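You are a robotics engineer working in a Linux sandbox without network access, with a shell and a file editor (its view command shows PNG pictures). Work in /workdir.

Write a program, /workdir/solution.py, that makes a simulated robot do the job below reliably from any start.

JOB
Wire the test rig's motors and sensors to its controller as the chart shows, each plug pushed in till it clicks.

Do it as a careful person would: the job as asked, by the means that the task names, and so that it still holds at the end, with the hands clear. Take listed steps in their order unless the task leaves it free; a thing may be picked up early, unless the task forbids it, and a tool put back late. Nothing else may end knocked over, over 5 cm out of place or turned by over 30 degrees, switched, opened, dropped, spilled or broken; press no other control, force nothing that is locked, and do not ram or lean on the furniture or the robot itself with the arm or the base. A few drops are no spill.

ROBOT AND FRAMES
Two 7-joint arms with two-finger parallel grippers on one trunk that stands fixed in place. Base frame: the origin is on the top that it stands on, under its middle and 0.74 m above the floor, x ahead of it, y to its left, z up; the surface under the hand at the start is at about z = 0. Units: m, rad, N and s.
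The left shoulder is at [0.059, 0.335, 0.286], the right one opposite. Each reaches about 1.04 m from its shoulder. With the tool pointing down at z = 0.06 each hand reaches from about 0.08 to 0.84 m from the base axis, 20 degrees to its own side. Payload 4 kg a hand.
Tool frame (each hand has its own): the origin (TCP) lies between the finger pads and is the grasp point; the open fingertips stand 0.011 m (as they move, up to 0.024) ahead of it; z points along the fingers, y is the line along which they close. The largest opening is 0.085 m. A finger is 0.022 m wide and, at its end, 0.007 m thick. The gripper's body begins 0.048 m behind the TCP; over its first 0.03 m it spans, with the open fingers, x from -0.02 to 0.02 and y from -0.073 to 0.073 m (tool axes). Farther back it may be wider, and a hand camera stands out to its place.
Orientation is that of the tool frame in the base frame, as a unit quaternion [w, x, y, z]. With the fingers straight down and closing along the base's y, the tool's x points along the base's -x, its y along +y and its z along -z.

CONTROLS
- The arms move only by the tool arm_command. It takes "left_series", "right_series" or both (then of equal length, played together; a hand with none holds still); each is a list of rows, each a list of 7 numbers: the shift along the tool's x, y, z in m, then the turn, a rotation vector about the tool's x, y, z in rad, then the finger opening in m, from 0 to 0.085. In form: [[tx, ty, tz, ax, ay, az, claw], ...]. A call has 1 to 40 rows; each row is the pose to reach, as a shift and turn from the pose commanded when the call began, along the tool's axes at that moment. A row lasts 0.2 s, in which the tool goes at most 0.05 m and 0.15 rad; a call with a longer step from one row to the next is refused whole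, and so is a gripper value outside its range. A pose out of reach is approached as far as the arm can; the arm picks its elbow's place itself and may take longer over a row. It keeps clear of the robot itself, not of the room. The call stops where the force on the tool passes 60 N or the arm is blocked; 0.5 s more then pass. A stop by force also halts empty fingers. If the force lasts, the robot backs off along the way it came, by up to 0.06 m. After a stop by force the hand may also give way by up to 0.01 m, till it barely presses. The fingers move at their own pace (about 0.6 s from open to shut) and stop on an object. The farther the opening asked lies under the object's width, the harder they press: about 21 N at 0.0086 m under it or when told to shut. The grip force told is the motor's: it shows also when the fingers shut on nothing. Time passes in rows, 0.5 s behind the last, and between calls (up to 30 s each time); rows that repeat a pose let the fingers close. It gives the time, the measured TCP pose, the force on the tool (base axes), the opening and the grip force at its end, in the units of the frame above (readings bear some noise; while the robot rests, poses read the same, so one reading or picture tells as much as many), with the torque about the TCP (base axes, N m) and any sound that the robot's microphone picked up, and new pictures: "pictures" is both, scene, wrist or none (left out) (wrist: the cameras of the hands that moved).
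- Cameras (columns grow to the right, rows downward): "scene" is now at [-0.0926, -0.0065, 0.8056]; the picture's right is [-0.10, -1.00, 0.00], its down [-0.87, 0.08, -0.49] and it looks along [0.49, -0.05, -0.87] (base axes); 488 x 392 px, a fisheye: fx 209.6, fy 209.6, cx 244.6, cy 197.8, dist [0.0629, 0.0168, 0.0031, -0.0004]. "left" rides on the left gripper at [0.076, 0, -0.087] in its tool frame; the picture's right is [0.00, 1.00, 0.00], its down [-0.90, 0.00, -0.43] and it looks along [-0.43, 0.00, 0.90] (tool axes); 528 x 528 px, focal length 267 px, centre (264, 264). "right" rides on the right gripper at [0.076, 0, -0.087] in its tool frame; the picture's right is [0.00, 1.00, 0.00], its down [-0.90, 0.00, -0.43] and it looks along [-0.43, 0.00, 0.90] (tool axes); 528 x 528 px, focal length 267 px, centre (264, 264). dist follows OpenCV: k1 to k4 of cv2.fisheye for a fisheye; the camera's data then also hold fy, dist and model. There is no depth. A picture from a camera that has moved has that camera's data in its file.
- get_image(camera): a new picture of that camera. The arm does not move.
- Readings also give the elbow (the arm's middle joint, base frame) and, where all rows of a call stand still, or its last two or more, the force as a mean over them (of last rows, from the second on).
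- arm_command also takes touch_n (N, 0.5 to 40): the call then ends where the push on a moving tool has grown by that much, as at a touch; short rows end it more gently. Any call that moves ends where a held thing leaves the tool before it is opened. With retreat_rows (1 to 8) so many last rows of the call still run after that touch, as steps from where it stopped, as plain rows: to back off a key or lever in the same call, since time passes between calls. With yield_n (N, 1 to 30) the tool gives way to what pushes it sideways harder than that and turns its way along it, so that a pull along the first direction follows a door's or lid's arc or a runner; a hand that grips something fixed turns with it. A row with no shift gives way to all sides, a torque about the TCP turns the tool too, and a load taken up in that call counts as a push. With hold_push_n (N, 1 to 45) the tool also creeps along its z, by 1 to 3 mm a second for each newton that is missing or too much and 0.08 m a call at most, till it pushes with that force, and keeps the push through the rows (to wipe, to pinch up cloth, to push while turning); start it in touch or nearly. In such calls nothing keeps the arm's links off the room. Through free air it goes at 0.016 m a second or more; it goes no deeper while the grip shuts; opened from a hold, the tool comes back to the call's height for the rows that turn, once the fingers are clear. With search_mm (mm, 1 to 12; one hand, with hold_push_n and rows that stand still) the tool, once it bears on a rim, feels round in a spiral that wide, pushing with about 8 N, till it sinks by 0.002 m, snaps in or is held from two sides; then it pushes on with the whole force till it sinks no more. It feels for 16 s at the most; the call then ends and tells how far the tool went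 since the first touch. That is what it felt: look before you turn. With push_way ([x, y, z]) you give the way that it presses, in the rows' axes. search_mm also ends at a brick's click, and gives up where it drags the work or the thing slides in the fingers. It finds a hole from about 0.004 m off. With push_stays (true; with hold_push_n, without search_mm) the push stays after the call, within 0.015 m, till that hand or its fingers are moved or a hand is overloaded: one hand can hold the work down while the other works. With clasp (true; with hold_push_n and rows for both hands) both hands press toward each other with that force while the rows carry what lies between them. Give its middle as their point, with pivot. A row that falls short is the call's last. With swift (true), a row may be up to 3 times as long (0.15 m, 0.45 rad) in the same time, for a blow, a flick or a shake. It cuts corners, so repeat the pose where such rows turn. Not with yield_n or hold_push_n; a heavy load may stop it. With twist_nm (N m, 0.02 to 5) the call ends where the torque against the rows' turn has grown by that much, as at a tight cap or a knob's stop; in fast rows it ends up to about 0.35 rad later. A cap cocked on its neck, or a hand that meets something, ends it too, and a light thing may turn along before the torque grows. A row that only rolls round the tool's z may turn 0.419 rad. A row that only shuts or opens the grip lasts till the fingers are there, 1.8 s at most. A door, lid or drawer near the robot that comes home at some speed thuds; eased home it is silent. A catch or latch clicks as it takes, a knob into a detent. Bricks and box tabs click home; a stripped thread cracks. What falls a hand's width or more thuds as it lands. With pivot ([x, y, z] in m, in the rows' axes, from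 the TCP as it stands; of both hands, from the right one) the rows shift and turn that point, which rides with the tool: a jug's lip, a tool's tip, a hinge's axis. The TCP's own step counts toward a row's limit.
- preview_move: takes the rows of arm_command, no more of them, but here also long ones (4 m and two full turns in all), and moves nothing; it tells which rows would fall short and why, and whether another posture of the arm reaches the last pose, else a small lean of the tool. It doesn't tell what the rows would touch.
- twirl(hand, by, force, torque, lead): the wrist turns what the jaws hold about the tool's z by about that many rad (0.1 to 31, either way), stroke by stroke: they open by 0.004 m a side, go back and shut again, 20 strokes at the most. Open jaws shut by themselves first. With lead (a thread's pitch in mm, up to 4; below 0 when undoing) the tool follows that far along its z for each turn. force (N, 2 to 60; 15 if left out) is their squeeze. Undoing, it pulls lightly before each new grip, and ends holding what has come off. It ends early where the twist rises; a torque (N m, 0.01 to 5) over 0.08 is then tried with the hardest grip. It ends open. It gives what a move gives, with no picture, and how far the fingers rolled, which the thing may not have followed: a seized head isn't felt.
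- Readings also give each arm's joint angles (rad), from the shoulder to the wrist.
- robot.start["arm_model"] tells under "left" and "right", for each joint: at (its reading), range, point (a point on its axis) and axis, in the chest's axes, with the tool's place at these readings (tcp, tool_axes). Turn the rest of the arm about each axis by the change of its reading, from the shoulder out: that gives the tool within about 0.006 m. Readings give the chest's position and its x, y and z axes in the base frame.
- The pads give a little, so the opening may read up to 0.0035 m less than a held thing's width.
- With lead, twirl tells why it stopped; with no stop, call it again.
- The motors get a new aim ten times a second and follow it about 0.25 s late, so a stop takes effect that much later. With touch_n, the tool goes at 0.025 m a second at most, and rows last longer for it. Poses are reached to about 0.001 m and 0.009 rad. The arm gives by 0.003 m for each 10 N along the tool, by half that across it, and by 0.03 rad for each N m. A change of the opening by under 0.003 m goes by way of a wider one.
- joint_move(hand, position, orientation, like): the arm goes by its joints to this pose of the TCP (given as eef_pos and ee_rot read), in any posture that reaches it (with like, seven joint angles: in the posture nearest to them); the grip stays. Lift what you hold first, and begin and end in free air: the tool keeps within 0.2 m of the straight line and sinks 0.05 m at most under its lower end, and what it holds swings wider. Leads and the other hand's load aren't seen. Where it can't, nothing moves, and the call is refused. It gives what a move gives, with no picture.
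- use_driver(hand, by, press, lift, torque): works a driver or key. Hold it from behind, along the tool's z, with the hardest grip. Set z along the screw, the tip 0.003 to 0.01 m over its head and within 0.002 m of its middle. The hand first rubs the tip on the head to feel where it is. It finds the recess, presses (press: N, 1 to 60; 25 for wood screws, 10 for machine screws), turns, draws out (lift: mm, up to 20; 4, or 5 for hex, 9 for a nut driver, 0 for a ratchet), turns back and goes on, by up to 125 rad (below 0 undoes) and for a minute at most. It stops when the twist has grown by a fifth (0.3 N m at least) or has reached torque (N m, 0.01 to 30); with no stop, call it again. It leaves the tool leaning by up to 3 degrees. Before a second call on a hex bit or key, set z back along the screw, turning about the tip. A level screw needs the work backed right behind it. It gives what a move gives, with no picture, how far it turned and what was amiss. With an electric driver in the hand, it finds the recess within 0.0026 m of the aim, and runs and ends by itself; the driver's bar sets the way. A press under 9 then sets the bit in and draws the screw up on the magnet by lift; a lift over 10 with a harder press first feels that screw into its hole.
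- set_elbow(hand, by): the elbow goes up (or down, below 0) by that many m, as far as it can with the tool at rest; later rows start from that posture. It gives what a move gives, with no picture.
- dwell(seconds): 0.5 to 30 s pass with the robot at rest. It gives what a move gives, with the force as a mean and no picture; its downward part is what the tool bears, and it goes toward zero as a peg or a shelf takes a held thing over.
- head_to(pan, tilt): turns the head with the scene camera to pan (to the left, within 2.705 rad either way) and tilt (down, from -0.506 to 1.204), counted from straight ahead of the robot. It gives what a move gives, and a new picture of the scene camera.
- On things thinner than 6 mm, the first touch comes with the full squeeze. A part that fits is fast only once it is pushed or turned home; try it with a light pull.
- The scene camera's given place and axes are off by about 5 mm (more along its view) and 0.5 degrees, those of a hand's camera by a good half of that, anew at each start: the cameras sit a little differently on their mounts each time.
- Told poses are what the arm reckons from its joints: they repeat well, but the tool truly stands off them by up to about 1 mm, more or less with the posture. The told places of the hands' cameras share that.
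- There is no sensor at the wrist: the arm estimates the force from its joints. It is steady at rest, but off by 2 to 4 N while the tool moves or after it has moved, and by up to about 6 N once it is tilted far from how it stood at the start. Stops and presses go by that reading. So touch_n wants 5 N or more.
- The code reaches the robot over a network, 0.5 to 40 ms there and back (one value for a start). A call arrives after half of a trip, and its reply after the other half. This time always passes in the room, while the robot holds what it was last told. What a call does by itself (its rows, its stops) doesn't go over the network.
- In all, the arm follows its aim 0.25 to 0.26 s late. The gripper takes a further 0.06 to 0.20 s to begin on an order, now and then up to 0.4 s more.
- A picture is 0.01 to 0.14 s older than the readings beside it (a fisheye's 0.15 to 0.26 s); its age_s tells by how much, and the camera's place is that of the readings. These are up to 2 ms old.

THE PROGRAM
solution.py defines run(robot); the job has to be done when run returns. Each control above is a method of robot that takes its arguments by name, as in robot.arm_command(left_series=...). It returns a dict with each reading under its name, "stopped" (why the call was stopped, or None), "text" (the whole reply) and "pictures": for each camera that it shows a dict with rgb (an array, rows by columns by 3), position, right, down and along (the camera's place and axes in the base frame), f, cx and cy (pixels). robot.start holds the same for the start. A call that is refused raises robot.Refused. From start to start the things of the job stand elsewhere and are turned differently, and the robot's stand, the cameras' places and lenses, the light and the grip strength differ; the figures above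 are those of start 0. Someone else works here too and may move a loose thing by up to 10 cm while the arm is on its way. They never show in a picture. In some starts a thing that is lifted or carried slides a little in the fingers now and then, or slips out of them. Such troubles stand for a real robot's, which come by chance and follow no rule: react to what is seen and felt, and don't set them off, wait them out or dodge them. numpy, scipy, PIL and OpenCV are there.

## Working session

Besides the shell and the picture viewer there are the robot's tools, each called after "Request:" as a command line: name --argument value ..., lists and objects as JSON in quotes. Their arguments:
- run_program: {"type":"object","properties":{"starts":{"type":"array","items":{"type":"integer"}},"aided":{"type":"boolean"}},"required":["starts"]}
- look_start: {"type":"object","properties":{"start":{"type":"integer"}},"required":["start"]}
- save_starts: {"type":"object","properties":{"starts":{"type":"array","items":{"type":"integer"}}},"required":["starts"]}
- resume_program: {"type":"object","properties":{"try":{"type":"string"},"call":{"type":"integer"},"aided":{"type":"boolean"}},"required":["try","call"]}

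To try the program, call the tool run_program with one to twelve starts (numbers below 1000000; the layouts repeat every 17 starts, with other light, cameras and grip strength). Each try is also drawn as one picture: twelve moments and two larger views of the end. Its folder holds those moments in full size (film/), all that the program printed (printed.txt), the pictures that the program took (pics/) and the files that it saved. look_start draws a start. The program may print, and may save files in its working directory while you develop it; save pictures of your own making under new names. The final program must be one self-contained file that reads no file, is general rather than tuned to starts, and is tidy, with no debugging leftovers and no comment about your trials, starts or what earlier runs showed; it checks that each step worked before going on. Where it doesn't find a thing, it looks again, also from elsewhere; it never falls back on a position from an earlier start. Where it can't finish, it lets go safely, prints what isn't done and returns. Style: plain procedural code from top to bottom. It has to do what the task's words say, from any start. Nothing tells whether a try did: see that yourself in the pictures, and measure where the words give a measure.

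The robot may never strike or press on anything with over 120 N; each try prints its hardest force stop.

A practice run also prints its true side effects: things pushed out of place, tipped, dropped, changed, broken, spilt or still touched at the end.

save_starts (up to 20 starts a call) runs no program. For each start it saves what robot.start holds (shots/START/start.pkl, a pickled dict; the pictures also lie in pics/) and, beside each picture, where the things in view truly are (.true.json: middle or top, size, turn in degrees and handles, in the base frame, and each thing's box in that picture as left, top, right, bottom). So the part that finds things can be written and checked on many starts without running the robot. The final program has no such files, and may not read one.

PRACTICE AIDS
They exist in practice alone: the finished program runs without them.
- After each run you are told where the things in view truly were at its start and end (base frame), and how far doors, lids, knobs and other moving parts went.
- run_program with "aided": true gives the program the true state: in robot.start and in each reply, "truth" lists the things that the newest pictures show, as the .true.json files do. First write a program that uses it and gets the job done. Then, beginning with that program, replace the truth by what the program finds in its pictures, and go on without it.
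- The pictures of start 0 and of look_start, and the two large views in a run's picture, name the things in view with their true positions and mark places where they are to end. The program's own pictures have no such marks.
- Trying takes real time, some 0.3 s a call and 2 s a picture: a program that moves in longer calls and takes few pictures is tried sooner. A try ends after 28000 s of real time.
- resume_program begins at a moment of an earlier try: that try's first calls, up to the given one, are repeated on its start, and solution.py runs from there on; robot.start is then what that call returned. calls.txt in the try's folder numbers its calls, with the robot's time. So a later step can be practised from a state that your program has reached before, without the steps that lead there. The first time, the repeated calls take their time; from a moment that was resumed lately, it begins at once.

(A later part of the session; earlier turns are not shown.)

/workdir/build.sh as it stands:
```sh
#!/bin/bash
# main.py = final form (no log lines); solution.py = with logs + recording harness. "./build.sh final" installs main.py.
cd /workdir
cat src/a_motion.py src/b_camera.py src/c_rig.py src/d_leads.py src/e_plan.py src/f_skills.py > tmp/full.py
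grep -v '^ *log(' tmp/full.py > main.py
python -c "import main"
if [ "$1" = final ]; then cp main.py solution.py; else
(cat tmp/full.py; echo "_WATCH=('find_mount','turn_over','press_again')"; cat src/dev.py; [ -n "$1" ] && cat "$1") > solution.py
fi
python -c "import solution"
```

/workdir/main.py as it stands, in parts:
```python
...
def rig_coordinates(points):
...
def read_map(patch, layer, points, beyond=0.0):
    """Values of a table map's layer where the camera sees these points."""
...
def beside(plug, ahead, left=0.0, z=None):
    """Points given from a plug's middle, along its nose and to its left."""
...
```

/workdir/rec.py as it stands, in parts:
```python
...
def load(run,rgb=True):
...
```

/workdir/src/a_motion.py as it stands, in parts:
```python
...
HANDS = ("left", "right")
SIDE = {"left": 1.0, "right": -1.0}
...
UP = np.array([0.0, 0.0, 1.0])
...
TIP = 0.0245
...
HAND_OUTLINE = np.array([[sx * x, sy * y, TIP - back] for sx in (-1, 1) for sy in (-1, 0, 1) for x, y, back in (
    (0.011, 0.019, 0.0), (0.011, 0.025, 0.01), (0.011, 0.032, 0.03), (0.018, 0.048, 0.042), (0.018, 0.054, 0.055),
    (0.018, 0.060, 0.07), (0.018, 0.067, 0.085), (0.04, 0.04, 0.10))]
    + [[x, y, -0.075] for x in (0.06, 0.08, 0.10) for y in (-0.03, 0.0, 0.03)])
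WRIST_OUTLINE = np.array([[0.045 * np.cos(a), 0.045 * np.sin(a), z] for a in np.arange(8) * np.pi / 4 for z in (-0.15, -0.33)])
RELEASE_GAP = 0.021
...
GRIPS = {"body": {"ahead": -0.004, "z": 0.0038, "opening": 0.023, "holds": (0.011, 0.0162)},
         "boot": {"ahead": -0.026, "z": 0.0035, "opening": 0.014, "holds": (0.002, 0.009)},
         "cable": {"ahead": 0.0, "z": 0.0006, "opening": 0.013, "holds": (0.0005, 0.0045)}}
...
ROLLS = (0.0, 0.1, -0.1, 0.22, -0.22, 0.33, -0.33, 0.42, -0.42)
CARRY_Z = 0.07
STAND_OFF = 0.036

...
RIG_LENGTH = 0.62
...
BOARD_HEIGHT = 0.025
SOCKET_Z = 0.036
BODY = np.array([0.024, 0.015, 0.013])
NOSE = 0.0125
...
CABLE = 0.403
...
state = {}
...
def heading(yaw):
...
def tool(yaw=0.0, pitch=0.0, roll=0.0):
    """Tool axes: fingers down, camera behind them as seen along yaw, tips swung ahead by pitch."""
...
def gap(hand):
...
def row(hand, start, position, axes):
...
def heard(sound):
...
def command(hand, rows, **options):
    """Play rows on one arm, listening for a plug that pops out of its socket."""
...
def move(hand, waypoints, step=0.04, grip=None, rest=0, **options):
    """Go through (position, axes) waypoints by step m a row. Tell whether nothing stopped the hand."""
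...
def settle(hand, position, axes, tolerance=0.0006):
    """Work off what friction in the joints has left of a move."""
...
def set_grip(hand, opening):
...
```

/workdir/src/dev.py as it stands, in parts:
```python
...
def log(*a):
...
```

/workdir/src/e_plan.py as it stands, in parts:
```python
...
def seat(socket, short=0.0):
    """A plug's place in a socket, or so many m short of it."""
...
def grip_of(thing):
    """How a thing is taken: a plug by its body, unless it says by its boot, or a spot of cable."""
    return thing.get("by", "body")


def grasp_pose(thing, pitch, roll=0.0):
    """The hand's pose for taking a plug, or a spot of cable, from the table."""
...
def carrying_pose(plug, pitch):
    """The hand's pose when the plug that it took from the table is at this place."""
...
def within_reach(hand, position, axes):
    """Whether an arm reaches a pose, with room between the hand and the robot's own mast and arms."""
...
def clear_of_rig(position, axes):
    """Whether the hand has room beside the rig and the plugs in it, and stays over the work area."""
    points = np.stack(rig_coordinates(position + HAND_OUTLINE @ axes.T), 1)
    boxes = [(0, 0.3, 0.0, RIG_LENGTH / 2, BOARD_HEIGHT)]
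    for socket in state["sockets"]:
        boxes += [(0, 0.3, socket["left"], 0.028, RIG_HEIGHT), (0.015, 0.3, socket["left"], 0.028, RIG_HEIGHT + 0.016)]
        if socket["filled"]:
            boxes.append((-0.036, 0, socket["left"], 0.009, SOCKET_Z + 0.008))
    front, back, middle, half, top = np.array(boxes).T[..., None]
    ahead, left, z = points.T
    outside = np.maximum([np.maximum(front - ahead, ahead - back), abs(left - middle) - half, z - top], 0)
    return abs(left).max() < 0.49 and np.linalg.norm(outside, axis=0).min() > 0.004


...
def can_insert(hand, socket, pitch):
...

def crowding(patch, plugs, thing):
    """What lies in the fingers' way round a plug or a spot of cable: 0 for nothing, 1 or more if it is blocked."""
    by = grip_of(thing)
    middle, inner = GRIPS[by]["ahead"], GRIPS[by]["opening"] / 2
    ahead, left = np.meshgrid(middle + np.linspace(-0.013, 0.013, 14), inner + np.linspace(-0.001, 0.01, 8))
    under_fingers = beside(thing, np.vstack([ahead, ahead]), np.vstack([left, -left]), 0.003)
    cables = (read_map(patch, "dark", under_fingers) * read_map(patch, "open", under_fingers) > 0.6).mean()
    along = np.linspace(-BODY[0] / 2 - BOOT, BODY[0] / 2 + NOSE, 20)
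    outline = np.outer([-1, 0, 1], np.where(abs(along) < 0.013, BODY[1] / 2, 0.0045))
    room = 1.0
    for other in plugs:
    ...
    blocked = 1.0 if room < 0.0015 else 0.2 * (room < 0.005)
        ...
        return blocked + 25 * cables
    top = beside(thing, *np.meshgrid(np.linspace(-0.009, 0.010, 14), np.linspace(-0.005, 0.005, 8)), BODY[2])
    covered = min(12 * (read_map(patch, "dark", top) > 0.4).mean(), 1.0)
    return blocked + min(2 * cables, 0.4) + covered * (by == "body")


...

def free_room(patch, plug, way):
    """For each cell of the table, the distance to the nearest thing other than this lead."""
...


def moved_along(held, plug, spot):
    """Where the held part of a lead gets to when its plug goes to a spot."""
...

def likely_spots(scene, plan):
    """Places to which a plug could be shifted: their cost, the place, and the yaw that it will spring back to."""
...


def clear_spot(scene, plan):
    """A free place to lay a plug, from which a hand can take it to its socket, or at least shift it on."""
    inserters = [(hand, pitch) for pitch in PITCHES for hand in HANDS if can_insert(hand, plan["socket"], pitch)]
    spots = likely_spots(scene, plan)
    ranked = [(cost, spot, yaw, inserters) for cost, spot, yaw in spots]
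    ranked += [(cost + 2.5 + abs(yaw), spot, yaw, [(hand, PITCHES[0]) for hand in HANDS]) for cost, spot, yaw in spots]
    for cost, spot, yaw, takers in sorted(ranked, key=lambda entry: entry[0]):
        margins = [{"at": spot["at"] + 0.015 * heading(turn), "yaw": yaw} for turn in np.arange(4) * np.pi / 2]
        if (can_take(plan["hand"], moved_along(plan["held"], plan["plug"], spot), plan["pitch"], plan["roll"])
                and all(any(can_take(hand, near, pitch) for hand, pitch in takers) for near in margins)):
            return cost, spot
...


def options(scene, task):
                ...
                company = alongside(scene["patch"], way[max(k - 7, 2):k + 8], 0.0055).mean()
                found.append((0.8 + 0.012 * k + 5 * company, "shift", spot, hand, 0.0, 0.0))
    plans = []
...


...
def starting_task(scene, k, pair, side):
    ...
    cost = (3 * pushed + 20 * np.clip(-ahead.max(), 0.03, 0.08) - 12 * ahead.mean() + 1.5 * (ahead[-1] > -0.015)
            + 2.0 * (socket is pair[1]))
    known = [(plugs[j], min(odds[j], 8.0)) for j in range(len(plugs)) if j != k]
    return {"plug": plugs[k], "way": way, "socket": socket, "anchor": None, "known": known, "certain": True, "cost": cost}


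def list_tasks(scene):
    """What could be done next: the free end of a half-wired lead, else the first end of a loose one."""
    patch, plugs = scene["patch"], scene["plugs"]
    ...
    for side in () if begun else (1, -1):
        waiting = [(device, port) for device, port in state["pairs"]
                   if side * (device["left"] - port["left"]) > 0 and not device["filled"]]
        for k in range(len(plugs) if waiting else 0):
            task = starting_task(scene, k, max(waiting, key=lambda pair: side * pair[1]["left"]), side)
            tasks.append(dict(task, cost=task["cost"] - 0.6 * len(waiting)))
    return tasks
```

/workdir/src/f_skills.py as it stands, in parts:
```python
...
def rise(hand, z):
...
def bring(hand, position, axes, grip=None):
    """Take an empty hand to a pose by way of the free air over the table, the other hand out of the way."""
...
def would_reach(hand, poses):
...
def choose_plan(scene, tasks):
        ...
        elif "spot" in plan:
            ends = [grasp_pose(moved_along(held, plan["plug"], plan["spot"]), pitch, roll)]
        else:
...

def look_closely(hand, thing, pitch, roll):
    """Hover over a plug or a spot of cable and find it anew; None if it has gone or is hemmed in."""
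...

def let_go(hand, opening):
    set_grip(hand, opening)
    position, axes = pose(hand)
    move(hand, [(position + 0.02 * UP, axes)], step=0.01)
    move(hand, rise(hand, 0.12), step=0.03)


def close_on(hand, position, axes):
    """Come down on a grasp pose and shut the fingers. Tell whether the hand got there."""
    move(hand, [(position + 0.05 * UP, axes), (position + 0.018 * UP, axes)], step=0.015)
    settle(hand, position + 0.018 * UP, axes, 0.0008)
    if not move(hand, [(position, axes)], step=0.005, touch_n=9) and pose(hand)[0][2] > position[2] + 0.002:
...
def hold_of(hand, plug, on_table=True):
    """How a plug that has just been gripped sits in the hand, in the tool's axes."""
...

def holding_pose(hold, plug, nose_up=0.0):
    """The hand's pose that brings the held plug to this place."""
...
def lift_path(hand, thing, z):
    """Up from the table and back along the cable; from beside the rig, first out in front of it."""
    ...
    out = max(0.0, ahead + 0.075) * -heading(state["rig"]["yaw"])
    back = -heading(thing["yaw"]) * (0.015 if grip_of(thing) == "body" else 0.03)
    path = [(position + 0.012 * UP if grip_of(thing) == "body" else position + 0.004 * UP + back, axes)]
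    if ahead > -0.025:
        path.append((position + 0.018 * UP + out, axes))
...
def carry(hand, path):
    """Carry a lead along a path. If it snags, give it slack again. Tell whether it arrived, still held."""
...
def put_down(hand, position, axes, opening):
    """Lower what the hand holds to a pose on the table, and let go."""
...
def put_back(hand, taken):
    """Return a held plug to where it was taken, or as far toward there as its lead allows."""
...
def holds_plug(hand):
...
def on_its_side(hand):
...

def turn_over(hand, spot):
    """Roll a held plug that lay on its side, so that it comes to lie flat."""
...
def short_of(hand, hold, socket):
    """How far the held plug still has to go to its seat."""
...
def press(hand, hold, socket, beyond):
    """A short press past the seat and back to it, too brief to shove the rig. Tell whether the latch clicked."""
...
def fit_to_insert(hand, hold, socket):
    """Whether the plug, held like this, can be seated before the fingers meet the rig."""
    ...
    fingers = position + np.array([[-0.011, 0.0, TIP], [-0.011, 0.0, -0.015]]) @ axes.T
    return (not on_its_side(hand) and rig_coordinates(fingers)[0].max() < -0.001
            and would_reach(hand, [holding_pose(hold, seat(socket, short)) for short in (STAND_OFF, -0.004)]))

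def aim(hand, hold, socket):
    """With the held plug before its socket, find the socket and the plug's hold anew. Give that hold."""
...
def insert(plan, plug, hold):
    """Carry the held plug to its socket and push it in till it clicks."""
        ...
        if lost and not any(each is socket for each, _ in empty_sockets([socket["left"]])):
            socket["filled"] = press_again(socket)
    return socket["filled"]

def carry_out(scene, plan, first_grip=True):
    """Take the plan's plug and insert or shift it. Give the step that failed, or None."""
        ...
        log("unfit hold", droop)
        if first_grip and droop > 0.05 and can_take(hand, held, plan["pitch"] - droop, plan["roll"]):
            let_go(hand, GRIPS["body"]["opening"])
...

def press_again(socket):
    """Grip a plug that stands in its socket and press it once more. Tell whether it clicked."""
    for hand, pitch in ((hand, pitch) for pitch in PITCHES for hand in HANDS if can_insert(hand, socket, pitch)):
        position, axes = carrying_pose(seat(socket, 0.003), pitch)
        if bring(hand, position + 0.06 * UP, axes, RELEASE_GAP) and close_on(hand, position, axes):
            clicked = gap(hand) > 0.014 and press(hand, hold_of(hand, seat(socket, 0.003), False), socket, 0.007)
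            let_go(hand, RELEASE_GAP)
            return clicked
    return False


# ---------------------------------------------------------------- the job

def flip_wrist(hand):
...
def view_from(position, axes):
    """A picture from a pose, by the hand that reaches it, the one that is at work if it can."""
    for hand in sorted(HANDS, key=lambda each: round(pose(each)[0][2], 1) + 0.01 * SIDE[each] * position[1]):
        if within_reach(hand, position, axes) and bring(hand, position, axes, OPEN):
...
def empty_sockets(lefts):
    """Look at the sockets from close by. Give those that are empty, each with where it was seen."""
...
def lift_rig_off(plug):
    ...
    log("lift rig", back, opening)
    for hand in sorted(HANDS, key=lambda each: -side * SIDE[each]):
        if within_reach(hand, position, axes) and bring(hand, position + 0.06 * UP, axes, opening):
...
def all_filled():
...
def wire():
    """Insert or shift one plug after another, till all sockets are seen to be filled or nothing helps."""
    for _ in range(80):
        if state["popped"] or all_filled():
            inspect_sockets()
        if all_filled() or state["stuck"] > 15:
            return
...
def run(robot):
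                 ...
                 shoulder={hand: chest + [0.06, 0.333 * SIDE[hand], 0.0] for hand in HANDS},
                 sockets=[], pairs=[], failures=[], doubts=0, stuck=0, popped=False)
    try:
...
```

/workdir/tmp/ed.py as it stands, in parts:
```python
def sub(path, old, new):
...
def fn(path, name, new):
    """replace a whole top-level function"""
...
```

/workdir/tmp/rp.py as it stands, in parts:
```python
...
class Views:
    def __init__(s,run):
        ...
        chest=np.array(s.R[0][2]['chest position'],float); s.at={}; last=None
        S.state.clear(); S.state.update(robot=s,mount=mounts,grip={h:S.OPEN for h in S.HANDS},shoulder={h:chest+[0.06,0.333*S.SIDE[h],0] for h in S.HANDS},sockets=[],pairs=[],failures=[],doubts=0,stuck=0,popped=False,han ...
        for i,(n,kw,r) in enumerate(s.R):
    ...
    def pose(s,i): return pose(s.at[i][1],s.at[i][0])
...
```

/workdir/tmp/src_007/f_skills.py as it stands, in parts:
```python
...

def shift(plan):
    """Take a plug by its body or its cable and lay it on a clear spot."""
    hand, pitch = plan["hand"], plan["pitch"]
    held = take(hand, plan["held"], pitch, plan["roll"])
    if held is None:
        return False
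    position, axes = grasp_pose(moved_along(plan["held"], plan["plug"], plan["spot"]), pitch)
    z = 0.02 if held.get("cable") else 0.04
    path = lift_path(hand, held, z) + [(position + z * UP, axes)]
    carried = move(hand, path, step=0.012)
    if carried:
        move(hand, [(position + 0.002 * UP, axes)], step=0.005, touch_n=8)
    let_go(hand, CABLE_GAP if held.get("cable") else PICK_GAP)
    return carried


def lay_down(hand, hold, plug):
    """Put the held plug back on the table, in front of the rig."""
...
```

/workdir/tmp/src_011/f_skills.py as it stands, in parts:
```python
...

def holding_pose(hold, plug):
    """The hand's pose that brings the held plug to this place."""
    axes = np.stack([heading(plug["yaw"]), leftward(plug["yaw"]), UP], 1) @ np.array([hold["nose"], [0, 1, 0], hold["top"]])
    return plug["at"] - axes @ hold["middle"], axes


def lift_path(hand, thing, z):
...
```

```bash
cd /workdir && for d in runs/01[0-6]_*; do r=$(basename $d); [ -f $d/log.txt ] && python tmp/lg.py $r 2>/dev/null | grep 'rim\|p[-0-9.]*F' | sed -e 's/ | tot [^|]*//' -e 's/ | board [^|]*//' -e 's/insert.* s / s /' | cut -c1-170 | sed "s/^/${r:1:2}_${r:9} /"; done; cat runs/01[256]_*/log.txt | grep -c 'END True'; cat runs/01[256]_*/log.txt | grep ' entry ' | python -c "
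import sys,re,numpy as np
a=np.array([[float(x) for x in re.findall(r'-?\d+\.\d*',l.split('entry')[1])] for l in sys.stdin]); print(np.percentile(a,[1,5,25,50,75,95,99],axis=0).round(1))"
```

```text
10_0 #165  s -.135 c 3.1 T | gap 0.0161 tips 0.0054 | gap 0.0161 | rim 12.3 | s5.9 | p.77T | ok
10_1 #45  s .185 c 1.01 T | no reach with this hold | gap 0.0160 tips 0.0052 | gap 0.0160 | rim 12.3 | s6.8 | p4.9F | s4.1 | p.91T | ok
10_10 #26  s -.199 c .469 T | p2.67F | s-.73 | ok
10_10 #62  s -.065 c .107 T| cl .312 | p2.08F | s-1.34 | ok
10_10 #118  s -.134 c 1.74 T | no reach with this hold | p5.8F | s-1.41 | p-1.21F | s-5.3 | ok
10_11 #122  s .069 c .123 T| gap 0.0161 tips 0.0057 | gap 0.0156 | rim 11.0 | s5.3 | p.284T | ok
10_7 #58  s -.199 c .95 T | no reach with this hold | gap 0.0164 tips 0.0076 | gap 0.0164 | rim 15.1 | s6.2 | p4.9F | s2.18 | ok
11_0 #31  s -.201 c .8 T | gap 0.0168 tips 0.0052 | gap 0.0164 | rim 12.7 | s6.5 | p4.3F | s3.4 | p.033T | ok
11_0 #173  s -.266 c 2.95 T | gap 0.0161 tips 0.0055 | gap 0.0161 | s5.1 | p3.9F | s2.91 | p.388T | ok
11_0 #201  s -.001 c .141 T| gap 0.0164 tips 0.0050 | gap 0.0164 | rim 12.7 | s3.6 | p1.50T | ok
11_1 #31  s .185 c .61 T | gap 0.0163 tips 0.0058 | gap 0.0160 | rim 11.6 | s3.8 | p-.72T | ok
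11_1 #56  s .066 c .462 T| gap 0.0163 tips 0.0084 | gap 0.0163 | rim 14.0 | s6.6 | p1.06T | ok
11_1 #117  s -.067 c . T| rim 8.0 | s1.71 | ok
11_11 #47  s -.204 c .262 T | gap 0.0161 tips 0.0057 | gap 0.0161 | rim 12.1 | s6.4 | p4.6F | s1.48 | ok
11_11 #70  s -.07 c .18 T| gap 0.0165 tips 0.0059 | gap 0.0165 | rim 10.9 | s3.9 | p-.19T | ok
11_11 #211  s .029 c .4 T| cl .4 | fit -2.60 -.08 2.93 | rim 11.6 | s5.2 | p1.88T | ok
11_2 #79  s .068 c .185 T| gap 0.0159 tips 0.0074 | gap 0.0159 | rim 11.7 | *left the tool* | s6.2 | p1.66F | s-5.4 | p-2.42F | s-5.5 | p-3.4F | FAIL
11_2 #104  s .068 c .092 T | 10/9| gap 0.0155 tips 0.0050 | gap 0.0155 | rim 10.4 | s2.79 | p-.24T | ok
11_2 #213  s -.263 c 2.78 T | p.169F | s-.55 | ok
11_2 #264  s .267 c 3.6 T | rim 9.6 | s2.42 | p1.11T | ok
11_4 #29  s -.198 c .57 T | gap 0.0163 tips 0.0072 | gap 0.0160 | rim 12.7 | s6.3 | p4.1F | s2.10 | p-.5T | ok
11_4 #144  s .003 c . T| mouth [.63 -3.5] | rim 13.0 | s4.5 | p1.31F | s.71 | ok
11_7 #31  s -.199 c .51 T | no reach insert left [.29 -.368] yaw:-1.59 sure:.95} . .33 left hand w..(row 1: the arm would meet the other arm; short by | gap 0.0164 tips 0.0068
11_7 #57  s -.065 c .18 T| gap 0.0164 tips 0.0059 | gap 0.0161 | rim 10.3 | s2.45 | p-.348F | s-1.25 | ok
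11_7 #267  s .034 c 4.4 T | gap 0.0164 tips 0.0070 | gap 0.0164 | rim 11.7 | s4.8 | p3.7F | s1.89 | p1.39F | s1.29 | p.79F | FAIL
11_7 #333  s .266 c 2.88 T | gap 0.0155 tips 0.0051 | gap 0.0155 | p2.26F | s-2.74 | ok
11_9 #30  s -.199 c .365 T | gap 0.0159 tips 0.0056 | gap 0.0157 | rim 10.9 | s4.6 | p3.6F | s-.023 | ok
11_9 #53  s -.065 c .056 T| rim 10.8 | s3.4 | p.347T | ok
11_9 #124  s -.264 c 2.54 T | p2.66F | s-.156 | ok
12_10 #28  s -.2 c .473 T | p2.01F | s.297 | ok
12_10 #90  s -.066 c .098 T| cl .304 | p.117F | s-.383 | ok
12_10 #130  s -.135 c 1.58 T | gap 0.0155 tips 0.0052 | gap 0.0155 | s1.76 | p1.56F | s1.06 | ok
12_10 #374  s .034 c .027 T| cl .223 | rim 10.5 | s3.1 | p2.78F | s.2 | ok
12_13 #29  s -.199 c .92 T | gap 0.0160 tips 0.0055 | gap 0.0156 | s4.3 | p2.39F | s1.60 | ok
12_13 #449  s .266 c .136 T | 0/1| p1.92F | s1.72 | ok
12_14 #164  s .001 c 2.15 T | rim 14.3 | s5.7 | p.77T | ok
12_14 #187  s -.265 c . T| mouth [-.68 6.0] | p1.41F | s.215 | ok
12_15 #30  s .18 c .87 T | 11/10 | 11/10 | cl .241 | s3.2 | p2.72F | s2.21 | p-1.27T | ok
12_16 #53  s -.064 c .227 T| gap 0.0161 tips 0.0058 | gap 0.0161 | rim 10.8 | s3.7 | p-.62T | ok
12_16 #101  s -.03 c .232 T| cl .268 | fit . -.08 3.3 | rim 11.0 | s4.8 | p1.08T | ok
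12_16 #124  s -.261 c 1.91 T | p1.76F | s1.07 | ok
12_16 #244  s .268 c .056 T| gap 0.0157 tips 0.0045 | p4.0F | s-.215 | ok
12_3 #29  s -.202 c .269 T | gap 0.0155 tips 0.0053 | gap 0.0155 | rim 11.1 | s5.4 | p4.1F | s1.59 | ok
12_3 #141  s -.267 c 2.41 T | p2.73F | s.62 | ok
12_4 #140  s -.261 c 1.93 T | rim 8.6 | s-.05 | ok
12_4 #194  s .19 c 3.6 T | no reach insert right [.194 .381] yaw:1.50 sure:.88} .08 .1 right hand..(row 1: the arm would meet the other arm; short by | gap 0.0160 tips 0.0062 
12_5 #32  s -.2 c .57 T | cl .348 | gap 0.0156 tips 0.0053 | gap 0.0156 | s4.7 | p3.9F | s-1.11 | ok
12_5 #119  s -.135 c 1.50 T | rim 13.7 | s2.86 | p.76T | ok
12_5 #246  s .066 c .036 T| rim 12.9 | s4.0 | p-.026T | ok
12_8 #69  s .069 c 1.35 T| gap 0.0161 tips 0.0100 | gap 0.0156 | rim 14.6 | s10.0 | *left the tool* | p-2.59F | s-6.4 | p-4.2F | s-7.4 | p-3.5F | FAIL
12_8 #95  s .069 c . T| mouth [4.0 -.062] | rim 13.1 | s4.8 | p.001T | ok
12_8 #117  s -.197 c 1.58 T | draw .7 .15 [.354 -.344 .251] | s4.0 | p3.0F | s-.282 | ok
12_8 #167  s -.063 c 1.06 T| cl .304 | s2.80 | p-.1F | s-1.30 | ok
12_8 #190  s -.132 c 3.0 T | draw .7 .3 [.341 -.334 .251] | rim 12.8 | s4.6 | p3.5F | s.7 | ok
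12_8 #269  s .037 c .214 T| cl .4 | fit -.4 -.24 2.79 | rim 11.7 | s2.45 | p1.15T | ok
12_8 #294  s -.263 c 3.4 T | draw .7 .3 [.289 -.364 .251] | s4.2 | p3.4F | s-.95 | ok
15_0 #54  s .067 c .123 T| gap 0.0164 tips 0.0043 | gap 0.0161 | rim 11.2 | s5.5 | p.101T | ok
15_0 #167  s -.135 c 2.72 T | gap 0.0161 tips 0.0049 | gap 0.0161 | rim 11.5 | s5.2 | p3.7F | s.91 | ok
15_10 #28  s -.2 c -.478 T | p2.78F | s-1.42 | ok
15_10 #92  s -.066 c .062 T| cl .357 | s3.9 | p3.0F | s-.056 | ok
15_10 #184  s -.135 c 2.05 T | gap 0.0159 tips 0.0048 | gap 0.0159 | p2.76F | s1.86 | p1.46F | s-.55 | ok
15_10 #300  s -.264 c 3.8 T | p2.34F | s-.57 | ok
15_11 #30  s -.198 c -.65 T | gap 0.0161 tips 0.0054 | rim 11.9 | s5.9 | p4.8F | s1.08 | ok
15_11 #121  s .068 c .312 T| cl .384 | fit -1.60 .12 3.3 | rim 12.6 | s6.5 | p.6T | ok
15_14 #97  s .187 c 1.09 T | gap 0.0160 tips 0.0064 | gap 0.0160 | rim 13.0 | s5.8 | p4.1F | s2.11 | p-.393T | ok
15_14 #190  s .267 c 3.4 T | mouth [-0. -4.] | rim 12.2 | s4.0 | p3.3F | s-.38 | ok
15_14 #217  s .035 c . T| mouth [0. 6.5] | rim 13.2 | s5.2 | p-.061T | ok
15_14 #266  s .002 c . T| mouth [-1.37 -4.5] | rim 11.5 | s3.6 | p-.498T | ok
15_15 #29  s .18 c .31 T | 11/10 | 11/10 | cl .232 | p.63F | s.134 | ok
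15_15 #204  s -.038 c . T| rim 10.5 | s.28 | ok
15_15 #322  s .26 c 3.3 T | p1.70F | s-2.00 | ok
15_2 #55  s .186 c .112 T | gap 0.0163 tips 0.0066 | gap 0.0155 | rim 10.8 | s5.5 | p4.0F | s1.07 | ok
15_2 #81  s .067 c .352 T| gap 0.0159 tips 0.0065 | gap 0.0159 | mouth [-4.8 .019] | s5.1 | p1.45F | s-.99 | ok
15_4 #163  s .189 c .07 T | fit -.2 -.08 3.5 | p2.99F | s1.29 | ok
15_4 #191  s .07 c .123 T| gap 0.0160 tips 0.0053 | gap 0.0156 | rim 10.0 | s4.2 | p.61F | s-.089 | ok
15_4 #240  s -.029 c . T| rim 13.1 | s5.1 | p1.09T | ok
15_4 #526  s .269 c 2.75 T | rim 11.3 | s.13 | ok
15_7 #67  s -.198 c -.025 T | gap 0.0161 tips 0.0055 | gap 0.0161 | s4.9 | p4.5F | s-2.56 | p-2.46F | s-4.2 | ok
15_8 #45  s .188 c -.052 T | gap 0.0156 tips 0.0043 | gap 0.0156 | rim 11.2 | s-.54 | ok
15_8 #103  s -.197 c .222 T | gap 0.0156 tips 0.0047 | gap 0.0156 | s5.4 | p4.0F | s.11 | ok
15_8 #240  s -.262 c 3.1 T | rim 8.8 | s2.83 | p1.83F | s.227 | ok
16_20 #44  s -.2 c -.68 T | gap 0.0156 tips 0.0044 | gap 0.0156 | s4.8 | p3.3F | s1.78 | ok
16_20 #217  s .067 c . T | 4/5 | 4/5 | 4/5 | 3/5| fit 1.20 .36 3.1 | unfit hold .362 | fit 2.40 .28 3.4 | p1.50F | s.276 | p.376F | s-.85 | p-2.25F | FAIL
16_21 #156  s .067 c .123 T| gap 0.0160 tips 0.0056 | gap 0.0156 | rim 9.9 | s3.5 | p.094T | ok
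16_21 #263  s -.032 c . T| rim 12.1 | s5.3 | p.8T | ok
16_21 #287  s .266 c 3.5 T | gap 0.0156 tips 0.0084 | gap 0.0156 | s2.19 | p2.09F | s1.29 | ok
16_21 #312  s .034 c .4 T| cl .4 | rim 10.8 | s.89 | ok
16_22 #127  s .066 c .477 T| gap 0.0161 tips 0.0084 | gap 0.0161 | s3.5 | p2.36F | s-.452 | ok
16_22 #195  s .265 c 2.99 T | mouth [1.41 -4.0] | s3.3 | p2.45F | s-.74 | ok
16_22 #259  s -.267 c 3.3 T | rim 10.2 | s2.84 | p1.95F | s.444 | ok
16_22 #286  s -. c .143 T| cl .214 | rim 11.7 | s1.40 | ok
16_23 #258  s -.261 c 3.1 T | p2.01F | s.206 | ok
16_24 #67  s -.198 c -.003 T | gap 0.0160 tips 0.0056 | gap 0.0156 | s5.5 | p4.5F | s.96 | ok
16_26 #29  s -.198 c -.53 T | gap 0.0160 tips 0.0043 | gap 0.0160 | rim 13.0 | s6.8 | p2.23T | ok
16_26 #246  s -.264 c 3.8 T | gap 0.0165 tips 0.0047 | gap 0.0160 | rim 12.6 | s5.4 | p4.6F | s3.1 | p1.89T | ok
16_27 #222  s .069 c .364 T| cl .214 | gap 0.0159 tips 0.0057 | gap 0.0159 | rim 10.0 | s3.5 | p.93F | s-.26 | ok
16_27 #249  s .268 c 2.56 T | gap 0.0155 tips 0.0049 | p-.302F | s-6.2 | ok
16_27 #310  s -.263 c 3.7 T | mouth [-3.7 .53] | p1.01F | s.51 | ok | *out of reach*(row 2: joint 4 at its end (1 is at the shoulder); short by 0.013 m an
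16_29 #121  s .063 c . T| rim 11.4 | s.273 | ok
16_29 #169  s -.036 c . T| p8.7F | s2.75 | p-2.06T | ok
16_30 #48  s -.201 c -.008 T | gap 0.0161 tips 0.0055 | gap 0.0156 | rim 12.1 | s6.1 | p1.42T | ok
16_30 #72  s -.067 c . T| rim 12.9 | s4.7 | p-.238T | ok
16_30 #140  s .184 c 2.02 T | rim 13.4 | s4.8 | p3.6F | s-.73 | ok
16_30 #234 shift left [.274 .02 .002] -.147 by:cable p . r . s .065 c 9.3 T [.256 .088] -.424 | 6/5| cl 5.6 | gap 0.0029 tips 0.0010 | *pop* | carry stopped [.267 .025 .026] .0
16_32 #99  s .186 c .93 T | no reach insert right [.349 .358] yaw:1.48 sure:.94} .08 -.1 right han..(row 1: joint 4 at its end (1 is at the shoulder); | gap 0.0161 tips 0.0053 
16_32 #181  s -.032 c .325 T| cl .477 | rim 13.3 | s2.75 | p1.74T | ok
16_32 #253  s .266 c 3.4 T | p2.13F | s-1.17 | ok
16_33 #53  s -.066 c .123 T| gap 0.0163 tips 0.0055 | gap 0.0160 | rim 11.2 | s5.6 | p.34T | ok
305
[[ 7.  -7.3 -4.3 -3. ]
 [ 7.5 -6.7 -3.  -1.9]
 [ 8.3 -5.2 -1.2 -0.6]
 [ 8.7 -4.   0.   0.4]
 [ 9.5 -3.1  1.1  1.2]
 [12.5 -0.9  2.5  2.6]
 [13.4  0.8  3.5  3.9]]
```

```bash
cd /workdir && cat > tmp/rigmove.py <<'E'
import sys; sys.path.insert(0,'/workdir')
from rec import *
import os
for d in sorted(sum((glob.glob('/workdir/runs/%s_*'%a) for a in sys.argv[1:]),[])):
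    if not os.path.exists(d+'/rec.pkl'): continue
    R=pickle.load(open(d+'/rec.pkl','rb')); prev=None; first=None; out=[]
    for i,(n,kw,r) in enumerate(R):
        t=[x for x in r.get('truth') or [] if x['name']=='test rig']
        if not t: continue
        c=np.array([*t[0]['centre'][:2],np.radians(t[0]['yaw'])*0.3])
        if first is None: first=c
        if prev is not None and np.linalg.norm(c-prev)>0.011: out.append('#%d-%d %s'%(pi,i,((c-prev)*1000).round()))
        prev=c; pi=i
    if first is not None and (out or np.linalg.norm(prev-first)>0.012): print(os.path.basename(d),'total',((prev-first)*1000).round(),out)
E
python tmp/rigmove.py 010 011 012 013 014 015 016; python tmp/ed.py 2>/dev/null; cat tmp/ed.py; cat tmp/exp2.py | head -40
```

```text
010_start2 total [-33.   4.  31.] ['#62-63 [-26.   4.  26.]']
011_start2 total [ 21.   4. -21.] ['#33-34 [ 19.   4. -21.]']
012_start12 total [12. -1. 16.] ['#30-31 [12. -1. 16.]']
015_start2 total [ 18.   4. -21.] ['#31-32 [ 18.   4. -21.]']
016_start30 total [-57.   5. -52.] ['#174-175 [-19.   0. -16.]', '#175-176 [-38.   5. -37.]']
def sub(path, old, new):
    path='/workdir/src/'+path
    s=open(path).read()
    assert s.count(old)==1, (path, old[:70], s.count(old))
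    open(path,'w').write(s.replace(old,new))
def fn(path, name, new):
    """replace a whole top-level function"""
    import re
    path='/workdir/src/'+path
    s=open(path).read()
    a=s.index('\ndef %s('%name)+1
    m=re.search(r'\n\n\n(?=def |# -----)',s[a:])
    b=a+m.start()+1 if m else len(s)
    open(path,'w').write(s[:a]+new.strip('\n')+'\n'+s[b:] if new.strip() else s[:a]+s[b+2:])

def wire():
    for hand in HANDS:
        park(hand)
    for k in (0, 9):
        socket = state["sockets"][k]
        for hand in HANDS:
            for pitch in (-0.1, -0.05, 0.0, 0.05, 0.1, 0.15, 0.2, 0.25, 0.3, 0.35, 0.42):
                poses = [carrying_pose(seat(socket, short), pitch) for short in (0.036, 0.028, 0.0175, -0.008)]
                poses = [(poses[0][0] + 0.034 * UP, poses[0][1])] + poses
                d = [np.linalg.norm(p - WRIST * a[:, 2] - state["shoulder"][hand]) for p, a in poses]
                post = [np.linalg.norm((p - WRIST * a[:, 2] - state["shoulder"][OTHER[hand]])[:2]) for p, a in poses]
                start = pose(hand)
                r = state["robot"].preview_move(**{hand + "_series": [row(hand, start, *e) for e in poses]})
                t = r["text"]
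                log("RES", k, hand, pitch, np.array(d), "post %.3f" % post[1], t[t.find("(row"):][:330].replace("\n", " ") if "fall short" in t else "ok")
```

```bash
cd /workdir && cp -r src tmp/src_016 && cat > tmp/e9.py <<'E'
from ed import *
# --- constants
sub('a_motion.py','''         "boot": {''','''         "edge": {"ahead": -0.004, "z": 0.009, "opening": 0.023, "holds": (0.011, 0.0142)},
         "boot": {''')
sub('a_motion.py','CARRY_Z = 0.07\n','TIPPING_ROLL = 0.95\nCARRY_Z = 0.07\n')
# --- planning
sub('e_plan.py','''    """How a thing is taken: a plug by its body, unless it says by its boot, or a spot of cable."""''','''    """How a thing is taken: a plug by its body, unless it says by its upper edge or its boot, or a spot of cable."""''')
sub('e_plan.py','''    points = np.stack(rig_coordinates(position + HAND_OUTLINE @ axes.T), 1)
    boxes = [(0, 0.3, 0.0, RIG_LENGTH / 2, BOARD_HEIGHT)]
''','''    points = np.stack(rig_coordinates(position + np.vstack([HAND_OUTLINE, WRIST_OUTLINE]) @ axes.T), 1)
    boxes = [(0, 0.3, 0.0, RIG_LENGTH / 2, BOARD_HEIGHT), (0.14, 0.4, 0.0, 0.22, 0.5)]
''')
sub('e_plan.py','''"""Whether the hand has room beside the rig and the plugs in it, and stays over the work area."""''','''"""Whether the hand has room beside the rig, the plugs in it and the chart, and stays over the work area."""''')
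sub('e_plan.py','return abs(left).max() < 0.49 and','return abs(left[:len(HAND_OUTLINE)]).max() < 0.49 and')
fn('e_plan.py','can_take','''
def has_room(hand, position, axes):
    return (within_reach(hand, position, axes) and within_reach(hand, position + 0.08 * UP, axes)
            and clear_of_rig(position, axes))


def can_take(hand, thing, pitch, roll=0.0):
    return has_room(hand, *grasp_pose(thing, pitch, roll))
''')
sub('e_plan.py','''    top = beside(thing, *np.meshgrid(np.linspace(-0.009, 0.010, 14), np.linspace(-0.005, 0.005, 8)), BODY[2])
    covered = min(12 * (read_map(patch, "dark", top) > 0.4).mean(), 1.0)
    return blocked + min(2 * cables, 0.4) + covered * (by == "body")
''','''    covered = 12 * dark_on_top(patch, thing, np.linspace(-0.009, 0.010, 14), np.linspace(-0.005, 0.005, 8))
    if patch["cell"] < 0.001:
        covered += 20 * max(dark_on_top(patch, thing, np.linspace(-0.012, 0.012, 25), side * np.linspace(0.005, 0.0065, 3))
                            for side in (-1, 1))
    return blocked + min(2 * cables, 0.4) + min(covered, 1.0) * (by != "boot")
''')
sub('e_plan.py','''def crowding(patch''','''def dark_on_top(patch, plug, aheads, lefts):
    """The share of a part of a plug's top that another cable hides."""
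    return (read_map(patch, "dark", beside(plug, *np.meshgrid(aheads, lefts), BODY[2])) > 0.4).mean()


def crowding(patch''')
sub('e_plan.py','''def free_room(patch''','''def loops_over(points, side=0):
    """How many finished leads reach with their loops over any of these points; with a side, only those on the other one."""
    ahead, left, _ = rig_coordinates(points)
    count = 0
    for device, port in state["pairs"]:
        middle, half = (device["left"] + port["left"]) / 2, abs(device["left"] - port["left"]) / 2
        if device["filled"] and port["filled"] and side * middle <= 0:
            count += np.any((abs(left - middle) < half + 0.02) & (ahead > -np.sqrt((CABLE / 2) ** 2 - half ** 2)))
    return count


def free_room(patch''')
sub('e_plan.py','''def likely_spots(''','''def laying_pose(plan, spot):
    """The hand's pose for laying its load on a spot: as it was taken, or leaning far over to tip a plug."""
    if "tipping" not in plan:
        return grasp_pose(moved_along(plan["held"], plan["plug"], spot), plan["pitch"], plan["roll"])
    axes = tool(spot["yaw"], 0.0, plan["tipping"])
    return beside(spot, GRIPS["edge"]["ahead"], 0.0, 0.0135) - TIP * axes[:, 2], axes


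def likely_spots(''')
sub('e_plan.py','''for pitch in PITCHES for hand in HANDS if can_insert(hand, plan["socket"], pitch)]''','''for pitch in PITCHES for hand in state["hands"] if can_insert(hand, plan["socket"], pitch)]''')
sub('e_plan.py','''[(hand, PITCHES[0]) for hand in HANDS]) for cost, spot, yaw in spots]''','''[(hand, PITCHES[0]) for hand in state["hands"]])
               for cost, spot, yaw in spots]''')
sub('e_plan.py','''        if (can_take(plan["hand"], moved_along(plan["held"], plan["plug"], spot), plan["pitch"], plan["roll"])
''','''        if (has_room(plan["hand"], *laying_pose(plan, spot))
''')
sub('e_plan.py','''    for hand in HANDS:
        usable''','''    for hand in state["hands"]:
        usable''')
sub('e_plan.py','''found.append((0.8 + 0.012 * k + 5 * company, "shift", spot, hand, 0.0, 0.0))''','''found.append((0.8 + 0.012 * k + 5 * company + 1.5 * loops_over(spot["at"]), "shift", spot, hand, 0.0, 0.0))''')
sub('e_plan.py','''            + 2.0 * (socket is pair[1]))
''','''            + 2.0 * (socket is pair[1]) + 3.0 * (loops_over(way, side) > 1))
''')
sub('e_plan.py','''"""What could be done next: the free end of a half-wired lead, else the first end of a loose one."""''','''"""What could be done next: the free end of a half-wired lead, else the first end of a loose one, side by side in turn."""''')
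sub('e_plan.py','''        waiting = [(device, port) for device, port in state["pairs"]
                   if side * (device["left"] - port["left"]) > 0 and not device["filled"]]
''','''        pairs = [(device, port) for device, port in state["pairs"] if side * (device["left"] - port["left"]) > 0]
        waiting = [pair for pair in pairs if not pair[0]["filled"]]
''')
sub('e_plan.py','''cost=task["cost"] - 0.6 * len(waiting)))''','''cost=task["cost"] + 1.2 * len(pairs) - 1.8 * len(waiting)))''')
# --- skills
sub('f_skills.py','''            ends = [grasp_pose(moved_along(held, plan["plug"], plan["spot"]), pitch, roll)]''','''            ends = [laying_pose(plan, plan["spot"])]''')
fn('f_skills.py','let_go','''
def let_go(hand, opening):
    """Open the fingers and lift them clear. A hand whose fingers don't open is used no more."""
    set_grip(hand, opening)
    position, axes = pose(hand)
    move(hand, [(position + 0.02 * UP, axes)], step=0.01)
    move(hand, rise(hand, 0.12), step=0.03)
    if gap(hand) < opening - 0.008 and hand in state["hands"]:
        log("JAMMED", hand)
        state["hands"].remove(hand)
''')
fn('f_skills.py','take','')
fn('f_skills.py','holding_pose','''
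def holding_pose(hold, plug):
    """The hand's pose that brings the held plug to this place."""
    axes = Rotation.from_euler("Z", plug["yaw"]).as_matrix() @ np.array([hold["nose"], [0, 1, 0], hold["top"]])
    return plug["at"] - axes @ hold["middle"], axes
''')
sub('f_skills.py','''    back = -heading(thing["yaw"]) * (0.015 if grip_of(thing) == "body" else 0.03)
    path = [(position + 0.012 * UP if grip_of(thing) == "body" else position + 0.004 * UP + back, axes)]
''','''    by_plug = grip_of(thing) in ("body", "edge")
    back = -heading(thing["yaw"]) * (0.015 if by_plug else 0.03)
    path = [(position + 0.012 * UP if by_plug else position + 0.004 * UP + back, axes)]
''')
fn('f_skills.py','turn_over','''
def tip_over(hand, position, axes):
    """Stand a plug on its lower edge, leaning past its balance, and draw the fingers out from under it."""
    move(hand, [(position + 0.012 * UP, axes), (position, axes)], step=0.004, touch_n=9)
    set_grip(hand, gap(hand) + 0.004)
    move(hand, [(pose(hand)[0] - 0.022 * axes[:, 2] * [1, 1, 0.2], axes)], step=0.006)
    let_go(hand, state["grip"][hand])
''')
fn('f_skills.py','shift','''
def shift(plan):
    """Lay the held plug on a clear spot."""
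    hand, held = plan["hand"], plan["held"]
    position, axes = laying_pose(plan, plan["spot"])
    z, table_z = 0.02 if grip_of(held) == "cable" else 0.03, pose(hand)[0][2]
    arrived = carry(hand, lift_path(hand, held, z) + [(position + z * UP, axes)])
    if not arrived:
        position, axes = pose(hand)[0] * [1, 1, 0] + table_z * UP, pose(hand)[1]
    else:
        plan["plug"].update(plan["spot"])
    if arrived and "tipping" in plan:
        tip_over(hand, position, axes)
    else:
        put_down(hand, position, axes, GRIPS[grip_of(held)]["opening"])
    return arrived
''')
fn('f_skills.py','push_in','''
def press_home(hand, hold, socket, entered):
    """Press the held plug till it clicks, feeling for the socket's middle where it doesn't slide in freely."""
    for beyond in (0.006, 0.009, 0.012):
        if holds_plug(hand) and not heard("snap") and (not entered or short_of(hand, hold, socket) > NOSE - 0.002):
            command(hand, [row(hand, pose(hand), *pose(hand))] * 3, hold_push_n=8, search_mm=4,
                    push_way=[float(v) for v in hold["nose"]])
            log("search", short_of(hand, hold, socket) * 1000)
        if heard("snap"):
            return True
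        if short_of(hand, hold, socket) > NOSE - 0.002 or not holds_plug(hand):
            return False
        if press(hand, hold, socket, beyond):
            return True
        entered = False
    return False


def push_in(hand, hold, socket):
    """Enter the held plug gently and press it home."""
    before = holding_pose(hold, seat(socket, NOSE + 0.005))
    move(hand, [before], step=0.005)
    settle(hand, *before)
    entered = move(hand, [holding_pose(hold, seat(socket, 0.0065))], step=0.002, touch_n=8)
    log("entry", entered, short_of(hand, hold, socket) * 1000, np.array(state["last"][hand + "_ft_force"]))
    return press_home(hand, hold, socket, entered)
''')
sub('f_skills.py','''    return (not on_its_side(hand) and rig_coordinates(fingers)[0].max() < -0.001
''','''    return (not on_its_side(hand) and rig_coordinates(fingers)[0].max() < -0.001
''')
fn('f_skills.py','insert','''
def insert(plan, hold):
    """Carry the held plug to its socket and push it in till it clicks; if it doesn't, draw it out and aim once more."""
    hand, socket, taken = plan["hand"], plan["socket"], pose(plan["hand"])
    position, axes = holding_pose(hold, seat(socket, STAND_OFF))
    arrived = (carry(hand, lift_path(hand, plan["held"], CARRY_Z))
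               and carry(hand, [(position + (CARRY_Z - SOCKET_Z) * UP, axes), (position, axes)]))
    log("gap", gap(hand))
    socket["filled"] = arrived and push_in(hand, aim(hand, hold, socket), socket)
    if arrived and not socket["filled"] and holds_plug(hand):
        log("second push")
        drawn_out = move(hand, [holding_pose(hold, seat(socket, STAND_OFF))], step=0.005, touch_n=14)
        socket["filled"] = drawn_out and holds_plug(hand) and push_in(hand, aim(hand, hold, socket), socket)
    log("END", socket["filled"])
    if socket["filled"]:
        let_go(hand, RELEASE_GAP)
    else:
        lost = arrived and not holds_plug(hand)
        put_back(hand, taken)
        if lost and not any(each is socket for each, _ in empty_sockets([socket["left"]])):
            socket["filled"] = press_again(socket)
    return socket["filled"]
''')
fn('f_skills.py','carry_out','''
def righting_plan(scene, plan):
    """For a plug that lies rolled, a plan that leans the hand to meet it or to tip it flat, each way in turn; or None."""
    hand, held = plan["hand"], plan["held"]
    for way in (state["rolled_way"], -state["rolled_way"]):
        if on_its_side(hand):
            trial = dict(plan, action="shift", held=dict(held, by="edge"), pitch=0.0, roll=0.0, tipping=way * TIPPING_ROLL)
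            trial["spot"] = clear_spot(scene, trial)[1]
            if trial["spot"] is None or not would_reach(hand, [(pose(hand)[0] + 0.04 * UP, pose(hand)[1]),
                                                               laying_pose(trial, trial["spot"])]):
                continue
        else:
            trial = dict(plan, roll=0.33 * way)
        if can_take(hand, trial["held"], trial["pitch"], trial["roll"]):
            log("righting", way, on_its_side(hand))
            state["rolled_way"] = -way
            return trial
    return None


def regrip(scene, plan, grips):
    let_go(plan["hand"], GRIPS["body"]["opening"])
    return carry_out(scene, plan, grips - 1)


def carry_out(scene, plan, grips=2):
    """Take the plan's plug and insert or shift it, gripping anew if it sits badly. Give the step that failed, or None."""
    hand, pitch, roll, by = plan["hand"], plan["pitch"], plan["roll"], grip_of(plan["held"])
    held = look_closely(hand, plan["held"], pitch, roll)
    if held is None or not close_on(hand, *grasp_pose(held, pitch, roll)):
        return by
    log("gap", gap(hand), "tips", (pose(hand)[0] + TIP * pose(hand)[1][:, 2])[2])
    plan = dict(plan, held=held)
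    if grips > 1 and by == "body" and holds_plug(hand) and (on_its_side(hand) or gap(hand) > 0.019):
        righting = righting_plan(scene, plan)
        if righting:
            return regrip(scene, righting, grips)
    if not GRIPS[by]["holds"][0] < gap(hand) < GRIPS[by]["holds"][1] + 0.006 * abs(roll):
        let_go(hand, GRIPS[by]["opening"])
        return by
    if plan["action"] == "insert":
        hold = hold_of(hand, held)
        if fit_to_insert(hand, hold, plan["socket"]):
            return None if insert(plan, hold) else "insert"
        droop = np.arctan2(hold["nose"][2], -hold["nose"][0]) - pitch
        log("unfit hold", droop)
        if grips > 1 and droop > 0.05 and can_take(hand, held, pitch - droop, roll):
            return regrip(scene, dict(plan, pitch=pitch - droop), grips)
        plan["spot"] = clear_spot(scene, plan)[1]
        if plan["spot"] is None:
            let_go(hand, GRIPS[by]["opening"])
            return by
    return None if shift(plan) else "shift"
''')
fn('f_skills.py','press_again','''
def press_again(socket):
    """Grip a plug that stands in its socket and press it once more. Tell whether it clicked."""
    for hand, pitch in ((hand, pitch) for pitch in PITCHES for hand in state["hands"] if can_insert(hand, socket, pitch)):
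        position, axes = carrying_pose(seat(socket, 0.003), pitch)
        if bring(hand, position + 0.06 * UP, axes, RELEASE_GAP) and close_on(hand, position, axes):
            hold = hold_of(hand, seat(socket, 0.003), False)
            loose = short_of(hand, hold, socket) > 0.004
            clicked = gap(hand) > 0.014 and (press(hand, hold, socket, 0.007) or loose and press_home(hand, hold, socket, False))
            let_go(hand, RELEASE_GAP)
            return clicked
    return False
''')
sub('f_skills.py','for hand in sorted(HANDS, key=lambda each: round(pose(each)','for hand in sorted(state["hands"], key=lambda each: round(pose(each)')
sub('f_skills.py','for hand in sorted(HANDS, key=lambda each: -side * SIDE[each])','for hand in sorted(state["hands"], key=lambda each: -side * SIDE[each])')
sub('f_skills.py','''sockets=[], pairs=[], failures=[], doubts=0, stuck=0, popped=False)''','''hands=list(HANDS), sockets=[], pairs=[], failures=[], doubts=0, stuck=0, rolled_way=1, popped=False)''')
sub('f_skills.py','''        if state["popped"] or all_filled():
''','''        if state["popped"] or all_filled() or state["stuck"] % 6 == 5:
''')
sub('f_skills.py','state["stuck"] > 15','state["stuck"] > 24')
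sub('f_skills.py','for _ in range(80):','for _ in range(90):')
E
cd tmp && python e9.py && cd .. && sed -i "s/'turn_over',//" build.sh && ./build.sh && sed -i 's/hands=list(S.HANDS))/hands=list(S.HANDS),rolled_way=1)/' tmp/rp.py; grep -c 'mouth None' runs/01[256]_*/log.txt | grep -v ':0'
```

```text
(no output)
```

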